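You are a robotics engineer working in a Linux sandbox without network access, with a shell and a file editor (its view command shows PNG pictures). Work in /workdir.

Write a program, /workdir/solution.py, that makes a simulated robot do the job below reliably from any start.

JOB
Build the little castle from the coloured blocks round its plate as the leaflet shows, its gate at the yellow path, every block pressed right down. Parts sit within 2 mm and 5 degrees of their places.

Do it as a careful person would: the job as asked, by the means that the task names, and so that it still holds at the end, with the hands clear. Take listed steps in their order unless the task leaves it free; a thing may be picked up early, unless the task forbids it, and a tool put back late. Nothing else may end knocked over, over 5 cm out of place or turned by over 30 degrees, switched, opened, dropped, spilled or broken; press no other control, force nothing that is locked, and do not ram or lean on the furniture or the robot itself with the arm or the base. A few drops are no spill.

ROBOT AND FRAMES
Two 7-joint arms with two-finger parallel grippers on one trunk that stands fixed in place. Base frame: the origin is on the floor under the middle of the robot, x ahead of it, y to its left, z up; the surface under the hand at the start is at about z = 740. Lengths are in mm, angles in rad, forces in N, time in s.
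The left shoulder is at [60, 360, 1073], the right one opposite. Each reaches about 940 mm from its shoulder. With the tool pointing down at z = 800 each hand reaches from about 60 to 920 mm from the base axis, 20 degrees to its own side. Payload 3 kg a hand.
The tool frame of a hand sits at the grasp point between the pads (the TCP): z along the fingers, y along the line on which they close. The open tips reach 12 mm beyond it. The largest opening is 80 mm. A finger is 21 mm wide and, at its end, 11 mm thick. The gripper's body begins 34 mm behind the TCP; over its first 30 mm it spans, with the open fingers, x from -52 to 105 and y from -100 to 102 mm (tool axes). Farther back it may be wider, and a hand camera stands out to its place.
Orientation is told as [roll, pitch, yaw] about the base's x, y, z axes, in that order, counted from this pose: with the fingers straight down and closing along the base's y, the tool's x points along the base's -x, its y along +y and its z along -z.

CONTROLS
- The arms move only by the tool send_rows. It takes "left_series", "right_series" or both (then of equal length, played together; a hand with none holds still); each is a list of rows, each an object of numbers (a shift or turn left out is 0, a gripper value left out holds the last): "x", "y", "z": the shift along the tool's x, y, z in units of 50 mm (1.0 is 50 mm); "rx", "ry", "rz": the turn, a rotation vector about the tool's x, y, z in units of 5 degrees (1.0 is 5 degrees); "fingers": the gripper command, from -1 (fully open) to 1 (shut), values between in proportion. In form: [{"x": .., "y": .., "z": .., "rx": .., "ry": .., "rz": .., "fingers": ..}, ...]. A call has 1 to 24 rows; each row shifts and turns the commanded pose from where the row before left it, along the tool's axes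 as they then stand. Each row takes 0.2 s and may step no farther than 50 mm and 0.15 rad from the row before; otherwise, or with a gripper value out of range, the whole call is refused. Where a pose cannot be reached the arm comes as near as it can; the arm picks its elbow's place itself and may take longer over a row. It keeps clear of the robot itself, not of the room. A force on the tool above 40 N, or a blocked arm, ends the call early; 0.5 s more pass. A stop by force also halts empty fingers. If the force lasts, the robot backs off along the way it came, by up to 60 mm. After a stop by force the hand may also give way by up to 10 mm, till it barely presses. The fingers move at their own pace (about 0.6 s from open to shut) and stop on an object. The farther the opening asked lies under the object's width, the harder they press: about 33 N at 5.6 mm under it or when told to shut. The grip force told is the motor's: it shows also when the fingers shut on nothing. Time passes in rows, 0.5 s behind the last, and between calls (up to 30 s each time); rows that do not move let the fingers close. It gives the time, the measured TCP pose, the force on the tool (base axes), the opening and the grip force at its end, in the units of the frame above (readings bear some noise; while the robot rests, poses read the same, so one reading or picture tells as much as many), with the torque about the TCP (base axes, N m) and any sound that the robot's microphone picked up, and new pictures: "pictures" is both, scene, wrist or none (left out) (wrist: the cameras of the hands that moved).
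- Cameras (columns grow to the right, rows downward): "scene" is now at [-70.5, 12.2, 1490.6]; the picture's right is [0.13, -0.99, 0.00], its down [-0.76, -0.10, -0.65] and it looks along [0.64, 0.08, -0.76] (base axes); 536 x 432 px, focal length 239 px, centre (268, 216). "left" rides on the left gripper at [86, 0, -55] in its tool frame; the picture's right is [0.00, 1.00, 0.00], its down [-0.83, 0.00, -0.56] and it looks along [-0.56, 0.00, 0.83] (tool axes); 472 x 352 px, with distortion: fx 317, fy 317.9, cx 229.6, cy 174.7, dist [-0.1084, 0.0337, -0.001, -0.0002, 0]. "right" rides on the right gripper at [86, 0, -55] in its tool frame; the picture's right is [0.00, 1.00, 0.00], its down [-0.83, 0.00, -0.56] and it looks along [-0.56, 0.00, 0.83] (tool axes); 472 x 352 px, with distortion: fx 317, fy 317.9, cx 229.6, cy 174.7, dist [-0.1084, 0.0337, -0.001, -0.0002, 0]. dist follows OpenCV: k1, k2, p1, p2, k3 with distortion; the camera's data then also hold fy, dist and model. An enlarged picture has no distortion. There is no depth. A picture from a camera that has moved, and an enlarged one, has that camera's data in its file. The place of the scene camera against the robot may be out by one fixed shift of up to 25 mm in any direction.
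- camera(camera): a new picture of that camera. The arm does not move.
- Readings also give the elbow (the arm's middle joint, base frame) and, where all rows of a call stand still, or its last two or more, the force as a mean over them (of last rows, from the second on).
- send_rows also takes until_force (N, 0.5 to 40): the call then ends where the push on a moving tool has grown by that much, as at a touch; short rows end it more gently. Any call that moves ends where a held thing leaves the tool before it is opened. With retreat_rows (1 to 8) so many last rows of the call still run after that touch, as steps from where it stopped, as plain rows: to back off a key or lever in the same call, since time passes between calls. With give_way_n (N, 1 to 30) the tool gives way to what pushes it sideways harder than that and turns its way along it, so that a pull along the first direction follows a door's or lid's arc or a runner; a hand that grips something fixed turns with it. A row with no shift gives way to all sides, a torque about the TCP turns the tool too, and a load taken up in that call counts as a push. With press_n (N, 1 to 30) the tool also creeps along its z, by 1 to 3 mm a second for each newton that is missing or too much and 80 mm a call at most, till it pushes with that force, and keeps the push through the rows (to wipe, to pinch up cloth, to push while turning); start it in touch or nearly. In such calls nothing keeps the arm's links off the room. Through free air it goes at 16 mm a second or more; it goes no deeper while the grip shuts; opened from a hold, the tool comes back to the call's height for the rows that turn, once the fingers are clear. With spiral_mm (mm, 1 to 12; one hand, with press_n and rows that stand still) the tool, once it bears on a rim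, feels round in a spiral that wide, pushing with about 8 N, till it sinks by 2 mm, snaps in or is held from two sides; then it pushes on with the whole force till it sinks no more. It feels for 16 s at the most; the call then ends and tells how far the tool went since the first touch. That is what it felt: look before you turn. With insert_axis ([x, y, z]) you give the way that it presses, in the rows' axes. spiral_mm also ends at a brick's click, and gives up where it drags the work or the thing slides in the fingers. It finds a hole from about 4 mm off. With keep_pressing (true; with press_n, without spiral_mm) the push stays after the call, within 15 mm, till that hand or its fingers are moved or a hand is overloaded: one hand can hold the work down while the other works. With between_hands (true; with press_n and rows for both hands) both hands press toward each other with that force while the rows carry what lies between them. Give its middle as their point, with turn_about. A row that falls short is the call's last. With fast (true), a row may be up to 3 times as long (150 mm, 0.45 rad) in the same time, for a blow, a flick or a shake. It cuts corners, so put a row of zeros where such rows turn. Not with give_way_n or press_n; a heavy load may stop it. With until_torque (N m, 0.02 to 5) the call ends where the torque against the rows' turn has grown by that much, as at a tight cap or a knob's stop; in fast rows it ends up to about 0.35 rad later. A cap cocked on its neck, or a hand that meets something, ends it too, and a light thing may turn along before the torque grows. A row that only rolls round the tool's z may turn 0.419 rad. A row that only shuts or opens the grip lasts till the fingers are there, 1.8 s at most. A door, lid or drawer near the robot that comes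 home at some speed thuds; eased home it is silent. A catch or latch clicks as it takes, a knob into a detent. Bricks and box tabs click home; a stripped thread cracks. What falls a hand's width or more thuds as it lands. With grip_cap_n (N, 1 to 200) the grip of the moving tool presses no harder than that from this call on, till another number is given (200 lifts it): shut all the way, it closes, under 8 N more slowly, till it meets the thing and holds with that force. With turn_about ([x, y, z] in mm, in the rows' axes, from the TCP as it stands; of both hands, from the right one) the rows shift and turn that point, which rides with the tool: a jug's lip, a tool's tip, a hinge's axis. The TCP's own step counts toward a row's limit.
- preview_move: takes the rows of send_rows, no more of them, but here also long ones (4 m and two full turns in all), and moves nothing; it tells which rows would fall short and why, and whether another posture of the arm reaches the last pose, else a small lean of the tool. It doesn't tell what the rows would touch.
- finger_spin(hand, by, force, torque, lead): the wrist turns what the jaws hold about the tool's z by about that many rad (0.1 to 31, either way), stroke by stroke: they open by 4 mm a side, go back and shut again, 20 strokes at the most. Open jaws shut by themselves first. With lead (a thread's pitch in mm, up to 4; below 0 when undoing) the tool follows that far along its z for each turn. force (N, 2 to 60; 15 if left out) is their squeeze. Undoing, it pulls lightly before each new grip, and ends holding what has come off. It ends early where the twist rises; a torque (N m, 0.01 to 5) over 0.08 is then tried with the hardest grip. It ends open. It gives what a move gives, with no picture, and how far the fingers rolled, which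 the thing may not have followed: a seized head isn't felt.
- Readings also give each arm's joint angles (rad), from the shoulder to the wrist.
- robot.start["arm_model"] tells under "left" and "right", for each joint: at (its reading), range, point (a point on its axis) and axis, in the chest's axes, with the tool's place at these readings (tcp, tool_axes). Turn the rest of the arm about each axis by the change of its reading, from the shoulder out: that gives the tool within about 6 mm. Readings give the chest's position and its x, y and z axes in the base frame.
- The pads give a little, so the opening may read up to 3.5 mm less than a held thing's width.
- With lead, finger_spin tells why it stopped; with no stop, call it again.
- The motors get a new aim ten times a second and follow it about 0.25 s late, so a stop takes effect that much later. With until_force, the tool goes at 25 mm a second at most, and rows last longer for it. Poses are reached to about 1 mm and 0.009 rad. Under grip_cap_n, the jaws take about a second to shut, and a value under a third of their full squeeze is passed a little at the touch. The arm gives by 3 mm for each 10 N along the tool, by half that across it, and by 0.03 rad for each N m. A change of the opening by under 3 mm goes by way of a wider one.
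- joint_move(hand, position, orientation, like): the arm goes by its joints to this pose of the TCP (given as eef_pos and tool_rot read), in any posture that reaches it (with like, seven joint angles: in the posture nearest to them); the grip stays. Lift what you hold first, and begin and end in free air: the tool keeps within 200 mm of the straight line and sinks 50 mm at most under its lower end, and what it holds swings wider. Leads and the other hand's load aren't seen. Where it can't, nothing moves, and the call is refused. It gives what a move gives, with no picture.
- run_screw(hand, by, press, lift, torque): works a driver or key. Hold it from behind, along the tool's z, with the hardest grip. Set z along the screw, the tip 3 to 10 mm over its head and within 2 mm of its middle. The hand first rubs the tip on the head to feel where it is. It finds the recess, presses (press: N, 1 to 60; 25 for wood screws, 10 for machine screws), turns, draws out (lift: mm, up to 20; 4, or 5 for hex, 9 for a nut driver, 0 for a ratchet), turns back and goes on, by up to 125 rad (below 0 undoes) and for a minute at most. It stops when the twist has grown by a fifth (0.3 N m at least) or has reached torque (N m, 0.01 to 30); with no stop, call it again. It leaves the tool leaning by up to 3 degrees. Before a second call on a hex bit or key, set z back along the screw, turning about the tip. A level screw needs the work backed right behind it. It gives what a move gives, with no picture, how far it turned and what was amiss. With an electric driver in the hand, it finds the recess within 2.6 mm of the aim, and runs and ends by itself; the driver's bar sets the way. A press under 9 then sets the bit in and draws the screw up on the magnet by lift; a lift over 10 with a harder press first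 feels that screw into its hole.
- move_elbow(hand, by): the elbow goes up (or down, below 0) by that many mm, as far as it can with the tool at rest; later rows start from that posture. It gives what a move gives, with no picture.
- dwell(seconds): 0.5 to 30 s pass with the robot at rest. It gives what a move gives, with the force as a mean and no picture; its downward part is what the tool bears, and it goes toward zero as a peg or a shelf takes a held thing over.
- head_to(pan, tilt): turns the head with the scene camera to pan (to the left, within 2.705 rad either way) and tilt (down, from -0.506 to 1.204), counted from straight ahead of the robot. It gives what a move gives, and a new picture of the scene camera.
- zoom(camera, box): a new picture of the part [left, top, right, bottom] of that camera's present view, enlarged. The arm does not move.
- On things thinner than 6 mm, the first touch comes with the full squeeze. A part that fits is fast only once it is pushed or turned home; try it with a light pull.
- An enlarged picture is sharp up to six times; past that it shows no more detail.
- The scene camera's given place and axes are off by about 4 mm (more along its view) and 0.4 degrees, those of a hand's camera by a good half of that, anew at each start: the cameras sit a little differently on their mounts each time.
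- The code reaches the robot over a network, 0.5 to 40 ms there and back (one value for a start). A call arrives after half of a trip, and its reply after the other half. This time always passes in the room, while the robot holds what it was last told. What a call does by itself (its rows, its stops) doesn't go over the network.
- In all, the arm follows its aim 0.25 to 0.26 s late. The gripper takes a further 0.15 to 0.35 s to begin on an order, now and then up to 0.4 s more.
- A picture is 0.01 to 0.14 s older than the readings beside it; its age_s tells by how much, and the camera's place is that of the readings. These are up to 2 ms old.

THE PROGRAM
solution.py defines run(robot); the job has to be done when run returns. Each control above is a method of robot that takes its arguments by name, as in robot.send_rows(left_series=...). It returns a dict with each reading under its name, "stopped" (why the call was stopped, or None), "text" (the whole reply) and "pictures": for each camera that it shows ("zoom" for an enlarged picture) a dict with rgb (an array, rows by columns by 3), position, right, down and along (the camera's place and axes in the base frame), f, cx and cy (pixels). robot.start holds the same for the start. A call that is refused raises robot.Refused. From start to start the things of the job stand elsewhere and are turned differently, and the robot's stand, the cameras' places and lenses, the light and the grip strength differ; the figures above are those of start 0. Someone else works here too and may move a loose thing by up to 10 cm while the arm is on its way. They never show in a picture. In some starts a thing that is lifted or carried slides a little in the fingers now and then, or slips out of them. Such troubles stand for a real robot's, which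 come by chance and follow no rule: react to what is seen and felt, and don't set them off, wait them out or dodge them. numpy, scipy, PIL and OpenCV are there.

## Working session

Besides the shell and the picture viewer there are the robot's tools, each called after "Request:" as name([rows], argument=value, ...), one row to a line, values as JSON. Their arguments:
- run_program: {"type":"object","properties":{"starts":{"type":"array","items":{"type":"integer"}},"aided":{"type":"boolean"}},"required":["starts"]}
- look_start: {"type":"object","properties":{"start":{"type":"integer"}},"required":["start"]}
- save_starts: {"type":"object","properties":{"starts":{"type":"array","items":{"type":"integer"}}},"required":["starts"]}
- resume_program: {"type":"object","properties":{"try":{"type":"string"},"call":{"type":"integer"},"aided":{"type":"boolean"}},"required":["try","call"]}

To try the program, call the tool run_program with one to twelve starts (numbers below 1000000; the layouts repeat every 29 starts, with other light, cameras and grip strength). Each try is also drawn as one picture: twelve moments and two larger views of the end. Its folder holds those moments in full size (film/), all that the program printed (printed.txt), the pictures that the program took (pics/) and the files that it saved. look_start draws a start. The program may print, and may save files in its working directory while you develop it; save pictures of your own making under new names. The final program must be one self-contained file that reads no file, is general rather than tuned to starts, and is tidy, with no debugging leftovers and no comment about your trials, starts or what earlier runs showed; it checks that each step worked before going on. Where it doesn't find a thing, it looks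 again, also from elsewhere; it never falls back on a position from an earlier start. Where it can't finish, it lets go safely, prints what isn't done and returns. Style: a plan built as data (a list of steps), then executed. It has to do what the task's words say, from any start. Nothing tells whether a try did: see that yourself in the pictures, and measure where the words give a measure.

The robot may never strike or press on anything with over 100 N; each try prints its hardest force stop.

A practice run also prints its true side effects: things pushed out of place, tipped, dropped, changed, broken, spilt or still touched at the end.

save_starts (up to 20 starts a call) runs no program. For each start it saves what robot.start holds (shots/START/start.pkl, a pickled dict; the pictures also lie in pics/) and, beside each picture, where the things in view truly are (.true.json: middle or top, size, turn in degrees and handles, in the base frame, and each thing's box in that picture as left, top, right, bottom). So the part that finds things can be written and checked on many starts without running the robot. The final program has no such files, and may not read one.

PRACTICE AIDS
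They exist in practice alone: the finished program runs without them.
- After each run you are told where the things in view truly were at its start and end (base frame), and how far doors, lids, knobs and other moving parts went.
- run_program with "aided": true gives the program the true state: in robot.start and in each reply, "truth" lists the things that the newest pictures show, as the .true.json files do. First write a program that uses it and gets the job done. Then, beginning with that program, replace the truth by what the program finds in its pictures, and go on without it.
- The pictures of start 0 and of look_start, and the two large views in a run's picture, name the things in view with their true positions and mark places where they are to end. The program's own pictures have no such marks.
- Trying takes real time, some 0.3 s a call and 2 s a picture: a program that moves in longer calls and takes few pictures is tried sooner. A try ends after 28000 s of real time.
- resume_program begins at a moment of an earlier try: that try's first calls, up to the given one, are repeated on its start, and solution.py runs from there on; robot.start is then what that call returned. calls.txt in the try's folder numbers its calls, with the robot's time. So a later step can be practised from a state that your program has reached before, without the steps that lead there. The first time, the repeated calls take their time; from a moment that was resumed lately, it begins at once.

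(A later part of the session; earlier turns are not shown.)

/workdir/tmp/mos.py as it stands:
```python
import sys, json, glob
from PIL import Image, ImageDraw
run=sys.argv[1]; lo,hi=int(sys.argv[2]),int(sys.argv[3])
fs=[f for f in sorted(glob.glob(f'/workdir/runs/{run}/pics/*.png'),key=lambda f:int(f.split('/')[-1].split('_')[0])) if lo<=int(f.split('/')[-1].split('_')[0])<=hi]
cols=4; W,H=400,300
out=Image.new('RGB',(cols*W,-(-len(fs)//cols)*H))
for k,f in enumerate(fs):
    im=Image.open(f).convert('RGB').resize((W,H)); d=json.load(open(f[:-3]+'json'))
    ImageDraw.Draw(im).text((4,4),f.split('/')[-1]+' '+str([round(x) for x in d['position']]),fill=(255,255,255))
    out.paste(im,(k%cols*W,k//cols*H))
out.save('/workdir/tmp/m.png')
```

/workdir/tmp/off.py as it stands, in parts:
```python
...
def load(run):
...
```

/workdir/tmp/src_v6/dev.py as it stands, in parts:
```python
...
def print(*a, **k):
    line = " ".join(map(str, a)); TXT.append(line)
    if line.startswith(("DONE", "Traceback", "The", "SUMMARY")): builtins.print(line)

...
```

Request:
run_program(starts=[20,336,479,380,304,333,106,417,447,591], aided=false)

```text
start 20: the program ran to its end; ended at 1061 s after 562 calls; force stops 0; side effects: none; picture: runs/038_start20/film.png
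truly, at the start (base frame, mm): three-stud castle block middle [758.0, 139.0, 769.0], turned -62.0 degrees; three-stud castle block middle [514.0, -583.0, 769.0], turned 138.0 degrees; three-stud castle block middle [607.0, -362.0, 769.0], turned -102.0 degrees; three-stud castle block middle [667.0, 275.0, 769.0], turned 32.0 degrees; two-stud castle block middle [490.0, -388.0, 769.0], turned -70.0 degrees; two-stud castle block middle [788.0, 5.0, 769.0], turned -107.0 degrees; one-stud castle block middle [579.0, 153.0, 769.0], turned 100.0 degrees; one-stud castle block middle [804.0, -266.0, 769.0], turned -54.0 degrees; two-stud castle block middle [674.0, 129.0, 769.0], turned -110.0 degrees; two-stud castle block middle [559.0, -489.0, 769.0], turned -22.0 degrees; four-stud castle block middle [769.0, -393.0, 769.0], turned -109.0 degrees; two-stud castle block middle [575.0, 80.0, 769.0], turned -77.0 degrees; two-stud castle block middle [721.0, -200.0, 769.0], turned -65.0 degrees; one-stud castle block middle [717.0, -277.0, 769.0], turned -69.0 degrees; one-stud castle block middle [484.0, 114.0, 769.0], turned 129.0 degrees; two-stud castle block middle [891.0, 225.0, 769.0], turned -121.0 degrees
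truly, at the end (base frame, mm): three-stud castle block middle [617.0, -225.0, 778.0], turned -180.0 degrees; three-stud castle block middle [551.0, -192.0, 778.0], turned -90.0 degrees; three-stud castle block middle [551.0, -27.0, 778.0], turned 90.0 degrees; two-stud castle block middle [567.0, -225.0, 818.0], turned 0.0 degrees; two-stud castle block middle [567.0, 6.0, 818.0], turned -180.0 degrees; one-stud castle block middle [650.0, -225.0, 818.0], turned -90.0 degrees; two-stud castle block middle [551.0, -44.0, 818.0], turned -90.0 degrees; two-stud castle block middle [551.0, -176.0, 818.0], turned 90.0 degrees; four-stud castle block middle [551.0, -110.0, 858.0], turned -90.0 degrees; two-stud castle block middle [551.0, -11.0, 858.0], turned -90.0 degrees; two-stud castle block middle [551.0, -209.0, 858.0], turned -90.0 degrees; one-stud castle block middle [551.0, -225.0, 898.0], turned 90.0 degrees; one-stud castle block middle [550.0, 6.0, 898.0], turned 90.0 degrees; two-stud castle block middle [551.0, -110.0, 898.0], turned 90.0 degrees; one-stud castle block middle [550.0, 6.0, 938.0], turned -90.0 degrees

start 336: the program ran to its end; ended at 1886 s after 1068 calls; force stops 0; side effects: castle block on the floor; picture: runs/038_start336/film.png
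truly, at the start (base frame, mm): three-stud castle block middle [781.0, 179.0, 769.0], turned -57.0 degrees; three-stud castle block middle [781.0, -436.0, 769.0], turned 116.0 degrees; three-stud castle block middle [612.0, -276.0, 769.0], turned -87.0 degrees; three-stud castle block middle [674.0, 318.0, 769.0], turned 34.0 degrees; two-stud castle block middle [491.0, -327.0, 769.0], turned -62.0 degrees; two-stud castle block middle [707.0, 66.0, 769.0], turned -102.0 degrees; one-stud castle block middle [566.0, 130.0, 769.0], turned -45.0 degrees; one-stud castle block middle [726.0, -186.0, 769.0], turned 121.0 degrees; two-stud castle block middle [689.0, 200.0, 769.0], turned -93.0 degrees; two-stud castle block middle [523.0, -433.0, 769.0], turned 81.0 degrees; four-stud castle block middle [798.0, -276.0, 769.0], turned -77.0 degrees; two-stud castle block middle [627.0, 135.0, 769.0], turned -85.0 degrees; two-stud castle block middle [721.0, -43.0, 769.0], turned -88.0 degrees; one-stud castle block middle [700.0, -263.0, 769.0], turned -81.0 degrees; one-stud castle block middle [514.0, 286.0, 769.0], turned -92.0 degrees; two-stud castle block middle [899.0, 266.0, 769.0], turned -114.0 degrees
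truly, at the end (base frame, mm): three-stud castle block middle [616.0, -176.0, 778.0], turned -180.0 degrees; three-stud castle block middle [551.0, -143.0, 778.0], turned -90.0 degrees; three-stud castle block middle [551.0, 22.0, 778.0], turned 90.0 degrees; two-stud castle block middle [567.0, -175.0, 818.0], turned 0.0 degrees; two-stud castle block middle [567.0, 55.0, 818.0], turned 0.0 degrees; one-stud castle block middle [650.0, 55.0, 818.0], turned -90.0 degrees; one-stud castle block middle [650.0, -176.0, 818.0], turned 90.0 degrees; two-stud castle block middle [551.0, 6.0, 818.0], turned -90.0 degrees; two-stud castle block middle [551.0, -126.0, 818.0], turned 90.0 degrees; four-stud castle block middle [551.0, -60.0, 858.0], turned 90.0 degrees; two-stud castle block middle [551.0, 39.0, 858.0], turned 90.0 degrees; two-stud castle block middle [551.0, -159.0, 858.0], turned -90.0 degrees; one-stud castle block middle [551.0, -175.0, 898.0], turned -90.0 degrees; one-stud castle block middle [552.0, 56.0, 898.0], turned -90.0 degrees; two-stud castle block middle [551.0, -60.0, 898.0], turned 90.0 degrees; one-stud castle block middle [568.0, 391.0, 29.0], turned -151.0 degrees
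Step 8, yellow 2-stud block: the block, or something near it, is not where it was.
Step 9, red 1-stud block: the block does not sit right down in its place.
Step 9, red 1-stud block: no such block is to be seen.
Step 9, red 1-stud block: no such block is to be seen.
Step 9, red 1-stud block: no such block is to be seen.
Step 9, red 1-stud block: no such block is to be seen.
Step 9, red 1-stud block: no such block is to be seen.
Step 9, red 1-stud block: no such block is to be seen.
Step 9, red 1-stud block: no such block is to be seen.
Step 9, red 1-stud block: no such block is to be seen.
Step 9, red 1-stud block: no such block is to be seen.
Not done: step 9, red 1-stud block.

start 479: the program ran to its end; ended at 990 s after 528 calls; force stops 0; side effects: none; picture: runs/038_start479/film.png
truly, at the start (base frame, mm): three-stud castle block middle [751.0, 263.0, 769.0], turned -82.0 degrees; three-stud castle block middle [605.0, -506.0, 769.0], turned -151.0 degrees; three-stud castle block middle [631.0, -244.0, 769.0], turned -88.0 degrees; three-stud castle block middle [639.0, 413.0, 769.0], turned -5.0 degrees; two-stud castle block middle [533.0, -235.0, 769.0], turned 121.0 degrees; two-stud castle block middle [780.0, 68.0, 769.0], turned -98.0 degrees; one-stud castle block middle [480.0, 189.0, 769.0], turned 140.0 degrees; one-stud castle block middle [775.0, -150.0, 769.0], turned 5.0 degrees; two-stud castle block middle [653.0, 196.0, 769.0], turned -78.0 degrees; two-stud castle block middle [581.0, -356.0, 769.0], turned -27.0 degrees; four-stud castle block middle [756.0, -285.0, 769.0], turned -82.0 degrees; two-stud castle block middle [575.0, 234.0, 769.0], turned -69.0 degrees; two-stud castle block middle [712.0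, -95.0, 769.0], turned -74.0 degrees; one-stud castle block middle [686.0, -203.0, 769.0], turned -79.0 degrees; one-stud castle block middle [558.0, 344.0, 769.0], turned -7.0 degrees; two-stud castle block middle [745.0, 365.0, 769.0], turned 9.0 degrees
truly, at the end (base frame, mm): three-stud castle block middle [616.0, -125.0, 778.0], turned 180.0 degrees; three-stud castle block middle [551.0, -92.0, 778.0], turned 90.0 degrees; three-stud castle block middle [551.0, 73.0, 778.0], turned -90.0 degrees; two-stud castle block middle [567.0, -125.0, 818.0], turned 180.0 degrees; two-stud castle block middle [551.0, -10.0, 898.0], turned -90.0 degrees; one-stud castle block middle [649.0, 106.0, 818.0], turned 180.0 degrees; one-stud castle block middle [649.0, -125.0, 818.0], turned 0.0 degrees; two-stud castle block middle [551.0, 56.0, 818.0], turned -90.0 degrees; two-stud castle block middle [551.0, -76.0, 818.0], turned -90.0 degrees; four-stud castle block middle [551.0, -10.0, 858.0], turned -90.0 degrees; two-stud castle block middle [550.0, 89.0, 858.0], turned -90.0 degrees; two-stud castle block middle [551.0, -109.0, 858.0], turned -90.0 degrees; one-stud castle block middle [551.0, -125.0, 898.0], turned -90.0 degrees; one-stud castle block middle [550.0, 105.0, 898.0], turned 0.0 degrees; two-stud castle block middle [567.0, 106.0, 818.0], turned 0.0 degrees; one-stud castle block middle [550.0, 105.0, 938.0], turned -90.0 degrees

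start 380: the program ran to its end; ended at 1135 s after 590 calls; force stops 0; side effects: none; picture: runs/038_start380/film.png
truly, at the start (base frame, mm): three-stud castle block middle [724.0, 76.0, 769.0], turned -157.0 degrees; three-stud castle block middle [633.0, -613.0, 769.0], turned 36.0 degrees; three-stud castle block middle [514.0, -384.0, 769.0], turned -113.0 degrees; three-stud castle block middle [535.0, 256.0, 769.0], turned 37.0 degrees; two-stud castle block middle [438.0, -415.0, 769.0], turned -73.0 degrees; two-stud castle block middle [644.0, -58.0, 769.0], turned -88.0 degrees; one-stud castle block middle [487.0, 11.0, 769.0], turned -62.0 degrees; one-stud castle block middle [615.0, -200.0, 769.0], turned 74.0 degrees; two-stud castle block middle [584.0, 83.0, 769.0], turned -106.0 degrees; two-stud castle block middle [517.0, -487.0, 769.0], turned -58.0 degrees; four-stud castle block middle [663.0, -451.0, 769.0], turned -89.0 degrees; two-stud castle block middle [490.0, 88.0, 769.0], turned -109.0 degrees; two-stud castle block middle [681.0, -168.0, 769.0], turned -89.0 degrees; one-stud castle block middle [598.0, -352.0, 769.0], turned -102.0 degrees; one-stud castle block middle [371.0, 115.0, 769.0], turned -90.0 degrees; two-stud castle block middle [660.0, 192.0, 769.0], turned -116.0 degrees
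truly, at the end (base frame, mm): three-stud castle block middle [516.0, -275.0, 778.0], turned 0.0 degrees; three-stud castle block middle [516.0, -44.0, 778.0], turned 0.0 degrees; three-stud castle block middle [451.0, -242.0, 778.0], turned -90.0 degrees; three-stud castle block middle [451.0, -77.0, 778.0], turned 90.0 degrees; two-stud castle block middle [467.0, -275.0, 818.0], turned 0.0 degrees; two-stud castle block middle [451.0, -160.0, 898.0], turned -90.0 degrees; one-stud castle block middle [549.0, -275.0, 818.0], turned 0.0 degrees; one-stud castle block middle [549.0, -44.0, 818.0], turned 0.0 degrees; two-stud castle block middle [451.0, -94.0, 818.0], turned -90.0 degrees; two-stud castle block middle [451.0, -226.0, 818.0], turned -90.0 degrees; four-stud castle block middle [451.0, -160.0, 858.0], turned -90.0 degrees; two-stud castle block middle [451.0, -61.0, 858.0], turned -90.0 degrees; two-stud castle block middle [451.0, -259.0, 858.0], turned 90.0 degrees; one-stud castle block middle [451.0, -275.0, 898.0], turned -90.0 degrees; one-stud castle block middle [450.0, -45.0, 898.0], turned -90.0 degrees; two-stud castle block middle [467.0, -45.0, 818.0], turned -180.0 degrees
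Step 2, blue 3-stud block: the block, or something near it, is not where it was.

start 304: the program ran to its end; ended at 952 s after 501 calls; force stops 0; side effects: none; picture: runs/038_start304/film.png
truly, at the start (base frame, mm): three-stud castle block middle [739.0, 121.0, 769.0], turned -127.0 degrees; three-stud castle block middle [658.0, -521.0, 769.0], turned -12.0 degrees; three-stud castle block middle [549.0, -366.0, 769.0], turned 85.0 degrees; three-stud castle block middle [590.0, 302.0, 769.0], turned -7.0 degrees; two-stud castle block middle [488.0, -307.0, 769.0], turned -81.0 degrees; two-stud castle block middle [794.0, -45.0, 769.0], turned -101.0 degrees; one-stud castle block middle [453.0, 103.0, 769.0], turned -85.0 degrees; one-stud castle block middle [813.0, -143.0, 769.0], turned -95.0 degrees; two-stud castle block middle [627.0, 75.0, 769.0], turned -127.0 degrees; two-stud castle block middle [459.0, -501.0, 769.0], turned -35.0 degrees; four-stud castle block middle [758.0, -316.0, 769.0], turned -98.0 degrees; two-stud castle block middle [594.0, 176.0, 769.0], turned -90.0 degrees; two-stud castle block middle [705.0, -79.0, 769.0], turned -67.0 degrees; one-stud castle block middle [661.0, -236.0, 769.0], turned -53.0 degrees; one-stud castle block middle [431.0, 172.0, 769.0], turned -80.0 degrees; two-stud castle block middle [689.0, 323.0, 769.0], turned -100.0 degrees
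truly, at the end (base frame, mm): three-stud castle block middle [566.0, 6.0, 778.0], turned 180.0 degrees; three-stud castle block middle [566.0, -225.0, 778.0], turned 0.0 degrees; three-stud castle block middle [501.0, -192.0, 778.0], turned -90.0 degrees; three-stud castle block middle [501.0, -27.0, 778.0], turned -90.0 degrees; two-stud castle block middle [517.0, -225.0, 818.0], turned 180.0 degrees; two-stud castle block middle [501.0, -110.0, 898.0], turned -90.0 degrees; one-stud castle block middle [599.0, 6.0, 818.0], turned 0.0 degrees; one-stud castle block middle [599.0, -225.0, 818.0], turned -90.0 degrees; two-stud castle block middle [501.0, -44.0, 818.0], turned -90.0 degrees; two-stud castle block middle [501.0, -176.0, 818.0], turned -90.0 degrees; four-stud castle block middle [501.0, -110.0, 858.0], turned -90.0 degrees; two-stud castle block middle [501.0, -11.0, 858.0], turned -90.0 degrees; two-stud castle block middle [501.0, -209.0, 858.0], turned -90.0 degrees; one-stud castle block middle [501.0, -225.0, 898.0], turned 0.0 degrees; one-stud castle block middle [500.0, 5.0, 898.0], turned -90.0 degrees; two-stud castle block middle [517.0, 6.0, 818.0], turned -180.0 degrees

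start 333: the program ran to its end; ended at 1124 s after 605 calls; force stops 0; side effects: none; picture: runs/038_start333/film.png
truly, at the start (base frame, mm): three-stud castle block middle [739.0, 121.0, 769.0], turned -127.0 degrees; three-stud castle block middle [658.0, -521.0, 769.0], turned -12.0 degrees; three-stud castle block middle [549.0, -366.0, 769.0], turned 85.0 degrees; three-stud castle block middle [590.0, 302.0, 769.0], turned -7.0 degrees; two-stud castle block middle [488.0, -307.0, 769.0], turned -81.0 degrees; two-stud castle block middle [794.0, -45.0, 769.0], turned -101.0 degrees; one-stud castle block middle [453.0, 103.0, 769.0], turned -85.0 degrees; one-stud castle block middle [813.0, -143.0, 769.0], turned -95.0 degrees; two-stud castle block middle [627.0, 75.0, 769.0], turned -127.0 degrees; two-stud castle block middle [459.0, -501.0, 769.0], turned -35.0 degrees; four-stud castle block middle [758.0, -316.0, 769.0], turned -98.0 degrees; two-stud castle block middle [594.0, 176.0, 769.0], turned -90.0 degrees; two-stud castle block middle [705.0, -79.0, 769.0], turned -67.0 degrees; one-stud castle block middle [661.0, -236.0, 769.0], turned -53.0 degrees; one-stud castle block middle [431.0, 172.0, 769.0], turned -80.0 degrees; two-stud castle block middle [689.0, 323.0, 769.0], turned -100.0 degrees
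truly, at the end (base frame, mm): three-stud castle block middle [566.0, 6.0, 778.0], turned 180.0 degrees; three-stud castle block middle [566.0, -225.0, 778.0], turned 0.0 degrees; three-stud castle block middle [501.0, -192.0, 778.0], turned -90.0 degrees; three-stud castle block middle [501.0, -27.0, 778.0], turned -90.0 degrees; two-stud castle block middle [517.0, -225.0, 818.0], turned 180.0 degrees; two-stud castle block middle [501.0, -110.0, 898.0], turned 90.0 degrees; one-stud castle block middle [599.0, 6.0, 818.0], turned 0.0 degrees; one-stud castle block middle [599.0, -225.0, 818.0], turned -90.0 degrees; two-stud castle block middle [501.0, -44.0, 818.0], turned -90.0 degrees; two-stud castle block middle [501.0, -176.0, 818.0], turned -90.0 degrees; four-stud castle block middle [501.0, -110.0, 858.0], turned -90.0 degrees; two-stud castle block middle [501.0, -11.0, 858.0], turned -90.0 degrees; two-stud castle block middle [501.0, -209.0, 858.0], turned -90.0 degrees; one-stud castle block middle [501.0, -225.0, 898.0], turned 180.0 degrees; one-stud castle block middle [501.0, 6.0, 898.0], turned -90.0 degrees; two-stud castle block middle [517.0, 6.0, 818.0], turned -180.0 degrees
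Step 8, yellow 2-stud block: the block does not go onto its studs.
Step 8, yellow 2-stud block: the block came down on something.

start 106: the program ran to its end; ended at 985 s after 525 calls; force stops 0; side effects: none; picture: runs/038_start106/film.png
truly, at the start (base frame, mm): three-stud castle block middle [787.0, 129.0, 769.0], turned -137.0 degrees; three-stud castle block middle [724.0, -487.0, 769.0], turned -75.0 degrees; three-stud castle block middle [615.0, -318.0, 769.0], turned -103.0 degrees; three-stud castle block middle [556.0, 313.0, 769.0], turned 23.0 degrees; two-stud castle block middle [519.0, -337.0, 769.0], turned 137.0 degrees; two-stud castle block middle [813.0, -53.0, 769.0], turned -99.0 degrees; one-stud castle block middle [596.0, 76.0, 769.0], turned -76.0 degrees; one-stud castle block middle [750.0, -168.0, 769.0], turned -83.0 degrees; two-stud castle block middle [692.0, 98.0, 769.0], turned -99.0 degrees; two-stud castle block middle [593.0, -464.0, 769.0], turned -29.0 degrees; four-stud castle block middle [769.0, -300.0, 769.0], turned -96.0 degrees; two-stud castle block middle [602.0, 172.0, 769.0], turned -108.0 degrees; two-stud castle block middle [754.0, -94.0, 769.0], turned -101.0 degrees; one-stud castle block middle [697.0, -302.0, 769.0], turned -67.0 degrees; one-stud castle block middle [662.0, 169.0, 769.0], turned -87.0 degrees; two-stud castle block middle [777.0, 257.0, 769.0], turned -84.0 degrees
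truly, at the end (base frame, mm): three-stud castle block middle [616.0, 6.0, 778.0], turned -180.0 degrees; three-stud castle block middle [617.0, -225.0, 778.0], turned 0.0 degrees; three-stud castle block middle [551.0, -192.0, 778.0], turned -90.0 degrees; three-stud castle block middle [551.0, -27.0, 778.0], turned 90.0 degrees; two-stud castle block middle [567.0, -225.0, 818.0], turned -180.0 degrees; two-stud castle block middle [551.0, -110.0, 898.0], turned -90.0 degrees; one-stud castle block middle [649.0, 6.0, 818.0], turned -90.0 degrees; one-stud castle block middle [650.0, -225.0, 818.0], turned -180.0 degrees; two-stud castle block middle [551.0, -44.0, 818.0], turned -90.0 degrees; two-stud castle block middle [551.0, -176.0, 818.0], turned -90.0 degrees; four-stud castle block middle [551.0, -110.0, 858.0], turned -90.0 degrees; two-stud castle block middle [551.0, -11.0, 858.0], turned -90.0 degrees; two-stud castle block middle [551.0, -209.0, 858.0], turned -90.0 degrees; one-stud castle block middle [551.0, -225.0, 898.0], turned -90.0 degrees; one-stud castle block middle [551.0, 6.0, 898.0], turned -90.0 degrees; two-stud castle block middle [567.0, 6.0, 818.0], turned 0.0 degrees

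start 417: the program ran to its end; ended at 1165 s after 607 calls; force stops 0; side effects: none; picture: runs/038_start417/film.png
truly, at the start (base frame, mm): three-stud castle block middle [732.0, 173.0, 769.0], turned -79.0 degrees; three-stud castle block middle [715.0, -502.0, 769.0], turned 78.0 degrees; three-stud castle block middle [748.0, -179.0, 769.0], turned -114.0 degrees; three-stud castle block middle [676.0, 351.0, 769.0], turned 21.0 degrees; two-stud castle block middle [558.0, -316.0, 769.0], turned -70.0 degrees; two-stud castle block middle [845.0, -37.0, 769.0], turned -107.0 degrees; one-stud castle block middle [532.0, 154.0, 769.0], turned -72.0 degrees; one-stud castle block middle [820.0, -112.0, 769.0], turned 23.0 degrees; two-stud castle block middle [652.0, 222.0, 769.0], turned 90.0 degrees; two-stud castle block middle [596.0, -453.0, 769.0], turned -42.0 degrees; four-stud castle block middle [807.0, -313.0, 769.0], turned -117.0 degrees; two-stud castle block middle [602.0, 132.0, 769.0], turned -65.0 degrees; two-stud castle block middle [750.0, -32.0, 769.0], turned -58.0 degrees; one-stud castle block middle [602.0, -240.0, 769.0], turned -114.0 degrees; one-stud castle block middle [528.0, 309.0, 769.0], turned -113.0 degrees; two-stud castle block middle [911.0, 257.0, 769.0], turned -132.0 degrees
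truly, at the end (base frame, mm): three-stud castle block middle [616.0, -176.0, 778.0], turned 0.0 degrees; three-stud castle block middle [551.0, -142.0, 778.0], turned -90.0 degrees; three-stud castle block middle [551.0, 22.0, 778.0], turned 90.0 degrees; two-stud castle block middle [567.0, 55.0, 818.0], turned 0.0 degrees; two-stud castle block middle [567.0, -175.0, 818.0], turned -180.0 degrees; one-stud castle block middle [649.0, -176.0, 818.0], turned 0.0 degrees; two-stud castle block middle [551.0, 6.0, 818.0], turned 90.0 degrees; two-stud castle block middle [551.0, -126.0, 818.0], turned -90.0 degrees; four-stud castle block middle [551.0, -60.0, 858.0], turned -90.0 degrees; two-stud castle block middle [551.0, 39.0, 858.0], turned -90.0 degrees; two-stud castle block middle [551.0, -159.0, 858.0], turned -90.0 degrees; one-stud castle block middle [551.0, -175.0, 898.0], turned 90.0 degrees; one-stud castle block middle [551.0, 55.0, 898.0], turned -90.0 degrees; two-stud castle block middle [551.0, -60.0, 898.0], turned 90.0 degrees; one-stud castle block middle [551.0, 55.0, 938.0], turned -180.0 degrees

start 447: the program ran to its end; ended at 1048 s after 552 calls; force stops 0; side effects: none; picture: runs/038_start447/film.png
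truly, at the start (base frame, mm): three-stud castle block middle [728.0, 214.0, 769.0], turned -85.0 degrees; three-stud castle block middle [779.0, -473.0, 769.0], turned -116.0 degrees; three-stud castle block middle [623.0, -268.0, 769.0], turned -104.0 degrees; three-stud castle block middle [623.0, 357.0, 769.0], turned 13.0 degrees; two-stud castle block middle [519.0, -328.0, 769.0], turned -39.0 degrees; two-stud castle block middle [699.0, 88.0, 769.0], turned -89.0 degrees; one-stud castle block middle [516.0, 207.0, 769.0], turned -66.0 degrees; one-stud castle block middle [773.0, -101.0, 769.0], turned -70.0 degrees; two-stud castle block middle [753.0, 93.0, 769.0], turned -100.0 degrees; two-stud castle block middle [569.0, -431.0, 769.0], turned -23.0 degrees; four-stud castle block middle [836.0, -264.0, 769.0], turned -70.0 degrees; two-stud castle block middle [585.0, 217.0, 769.0], turned -80.0 degrees; two-stud castle block middle [708.0, -57.0, 769.0], turned -71.0 degrees; one-stud castle block middle [690.0, -274.0, 769.0], turned -95.0 degrees; one-stud castle block middle [659.0, 287.0, 769.0], turned 5.0 degrees; two-stud castle block middle [859.0, 231.0, 769.0], turned 20.0 degrees
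truly, at the end (base frame, mm): three-stud castle block middle [616.0, 56.0, 778.0], turned 0.0 degrees; three-stud castle block middle [617.0, -175.0, 778.0], turned -180.0 degrees; three-stud castle block middle [551.0, -142.0, 778.0], turned -90.0 degrees; three-stud castle block middle [550.0, 23.0, 778.0], turned 90.0 degrees; two-stud castle block middle [567.0, -175.0, 818.0], turned 0.0 degrees; two-stud castle block middle [567.0, 56.0, 818.0], turned 0.0 degrees; one-stud castle block middle [649.0, 56.0, 818.0], turned -90.0 degrees; one-stud castle block middle [650.0, -175.0, 818.0], turned -90.0 degrees; two-stud castle block middle [551.0, 6.0, 818.0], turned 90.0 degrees; two-stud castle block middle [551.0, -126.0, 818.0], turned 90.0 degrees; four-stud castle block middle [551.0, -60.0, 858.0], turned -90.0 degrees; two-stud castle block middle [550.0, 39.0, 858.0], turned -90.0 degrees; two-stud castle block middle [551.0, -159.0, 858.0], turned -90.0 degrees; one-stud castle block middle [551.0, -175.0, 898.0], turned -90.0 degrees; one-stud castle block middle [550.0, 56.0, 898.0], turned 0.0 degrees; two-stud castle block middle [551.0, -60.0, 898.0], turned -90.0 degrees
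Step 8, yellow 1-stud block: stopped in row 4 (right hand): the held thing left the tool; the commanded pose is now the measured one.

start 591: the program ran to its end; ended at 1247 s after 653 calls; force stops 0; side effects: none; picture: runs/038_start591/film.png
truly, at the start (base frame, mm): three-stud castle block middle [731.0, 173.0, 769.0], turned -79.0 degrees; three-stud castle block middle [716.0, -501.0, 769.0], turned 78.0 degrees; three-stud castle block middle [748.0, -179.0, 769.0], turned -114.0 degrees; three-stud castle block middle [676.0, 352.0, 769.0], turned 21.0 degrees; two-stud castle block middle [558.0, -316.0, 769.0], turned -70.0 degrees; two-stud castle block middle [845.0, -37.0, 769.0], turned -107.0 degrees; one-stud castle block middle [532.0, 154.0, 769.0], turned -72.0 degrees; one-stud castle block middle [820.0, -112.0, 769.0], turned 23.0 degrees; two-stud castle block middle [652.0, 222.0, 769.0], turned 90.0 degrees; two-stud castle block middle [597.0, -453.0, 769.0], turned -42.0 degrees; four-stud castle block middle [807.0, -312.0, 769.0], turned -117.0 degrees; two-stud castle block middle [602.0, 132.0, 769.0], turned -65.0 degrees; two-stud castle block middle [750.0, -32.0, 769.0], turned -58.0 degrees; one-stud castle block middle [602.0, -239.0, 769.0], turned -114.0 degrees; one-stud castle block middle [528.0, 309.0, 769.0], turned -113.0 degrees; two-stud castle block middle [911.0, 258.0, 769.0], turned -132.0 degrees
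truly, at the end (base frame, mm): three-stud castle block middle [617.0, -175.0, 778.0], turned 0.0 degrees; three-stud castle block middle [551.0, -142.0, 778.0], turned -90.0 degrees; three-stud castle block middle [550.0, 23.0, 778.0], turned 90.0 degrees; two-stud castle block middle [567.0, 56.0, 818.0], turned 0.0 degrees; two-stud castle block middle [567.0, -175.0, 818.0], turned 0.0 degrees; one-stud castle block middle [650.0, -175.0, 818.0], turned 0.0 degrees; two-stud castle block middle [551.0, 6.0, 818.0], turned 90.0 degrees; two-stud castle block middle [551.0, -126.0, 818.0], turned -90.0 degrees; four-stud castle block middle [551.0, -60.0, 858.0], turned -90.0 degrees; two-stud castle block middle [551.0, 39.0, 858.0], turned -90.0 degrees; two-stud castle block middle [551.0, -159.0, 858.0], turned -90.0 degrees; one-stud castle block middle [551.0, -175.0, 898.0], turned -90.0 degrees; one-stud castle block middle [551.0, 56.0, 898.0], turned -90.0 degrees; two-stud castle block middle [551.0, -60.0, 898.0], turned 90.0 degrees; one-stud castle block middle [551.0, 56.0, 938.0], turned -90.0 degrees
Step 4, yellow 2-stud block: a pose is out of reach.
```

```bash
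cd /workdir; python3 - <<'E'
import glob,json
fs=sorted(glob.glob('runs/038_start336/pics/*.json'),key=lambda f:int(f.split('/')[-1].split('_')[0]))
for f in fs[55:85]:
    d=json.load(open(f)); print(f.split('/')[-1],[round(x) for x in d['position']])
E
sed -n 545,625p runs/038_start336/calls.txt | tr '\n' ';'
```

```text
513_left.json [791, 207, 868]
516_left.json [564, 326, 1206]
518_left.json [652, 331, 1178]
520_left.json [601, 137, 1151]
522_left.json [566, 65, 1205]
526_right.json [567, -192, 1198]
528_right.json [658, -219, 1172]
531_right.json [655, -436, 1171]
533_right.json [566, -452, 1198]
537_left.json [932, 259, 1070]
539_left.json [887, 447, 1009]
541_left.json [767, 417, 997]
543_left.json [719, 286, 1016]
545_left.json [707, 208, 999]
548_left.json [800, 308, 870]
555_left.json [796, 388, 871]
562_left.json [709, 280, 908]
569_left.json [550, 25, 1039]
589_right.json [714, -347, 904]
598_right.json [552, -258, 1030]
605_right.json [553, -259, 1038]
612_right.json [553, -258, 1040]
619_right.json [552, -247, 1044]
632_right.json [546, -458, 906]
640_right.json [462, 58, 1077]
656_left.json [563, 326, 1204]
658_left.json [653, 330, 1179]
660_left.json [602, 138, 1151]
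662_left.json [564, 66, 1205]
665_right.json [566, -191, 1198]
545 1058.5 s camera;546 1059.8 s send_rows;547 1062.0 s send_rows;548 1062.9 s send_rows;549 1063.8 s send_rows;550 1066.0 s send_rows;551 1067.2 s send_rows;552 1067.2 s camera;553 1068.6 s send_rows;554 1070.7 s send_rows;555 1071.6 s send_rows;556 1074.1 s send_rows;557 1077.4 s send_rows;558 1078.7 s send_rows;559 1078.7 s camera;560 1080.4 s send_rows;561 1082.5 s send_rows;562 1083.4 s send_rows;563 1085.4 s send_rows;564 1086.5 s send_rows;565 1086.6 s camera;566 1088.0 s send_rows;567 1090.1 s send_rows;568 1091.0 s send_rows;569 1094.8 s send_rows;570 1095.9 s send_rows;571 1097.0 s send_rows;572 1098.6 s send_rows;573 1102.0 s send_rows;574 1103.0 s send_rows;575 1103.9 s send_rows;576 1104.5 s preview_move;577 1107.4 s send_rows;578 1107.4 s camera;579 1108.5 s send_rows;580 1109.4 s send_rows;581 1111.9 s send_rows;582 1113.6 s send_rows;583 1114.9 s send_rows;584 1116.9 s send_rows;585 1120.9 s send_rows;586 1120.9 s camera;587 1122.2 s send_rows;588 1124.4 s send_rows;589 1125.3 s send_rows;590 1128.4 s send_rows;591 1132.9 s send_rows;592 1135.4 s send_rows;593 1136.5 s send_rows;594 1137.9 s send_rows;595 1142.3 s send_rows;596 1143.4 s send_rows;597 1144.8 s send_rows;598 1149.5 s send_rows;599 1150.6 s joint_move;600 1153.6 s send_rows;601 1153.7 s camera;602 1155.3 s send_rows;603 1155.4 s camera;604 1157.7 s send_rows;605 1157.7 s camera;606 1159.7 s send_rows;607 1159.8 s camera;608 1164.1 s send_rows;609 1167.7 s send_rows;610 1167.8 s camera;611 1169.5 s send_rows;612 1169.5 s camera;613 1172.2 s send_rows;614 1172.2 s camera;615 1174.0 s send_rows;616 1174.0 s camera;617 1179.9 s send_rows;618 1182.3 s send_rows;619 1182.3 s camera;620 1184.3 s send_rows;621 1184.4 s camera;622 1186.0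 s send_rows;623 1186.1 s camera;624 1189.4 s send_rows;625 1189.5 s camera;
```

```bash
cd /workdir; python3 tmp/mos.py 038_start336 545 665
```

```text
(no output)
```

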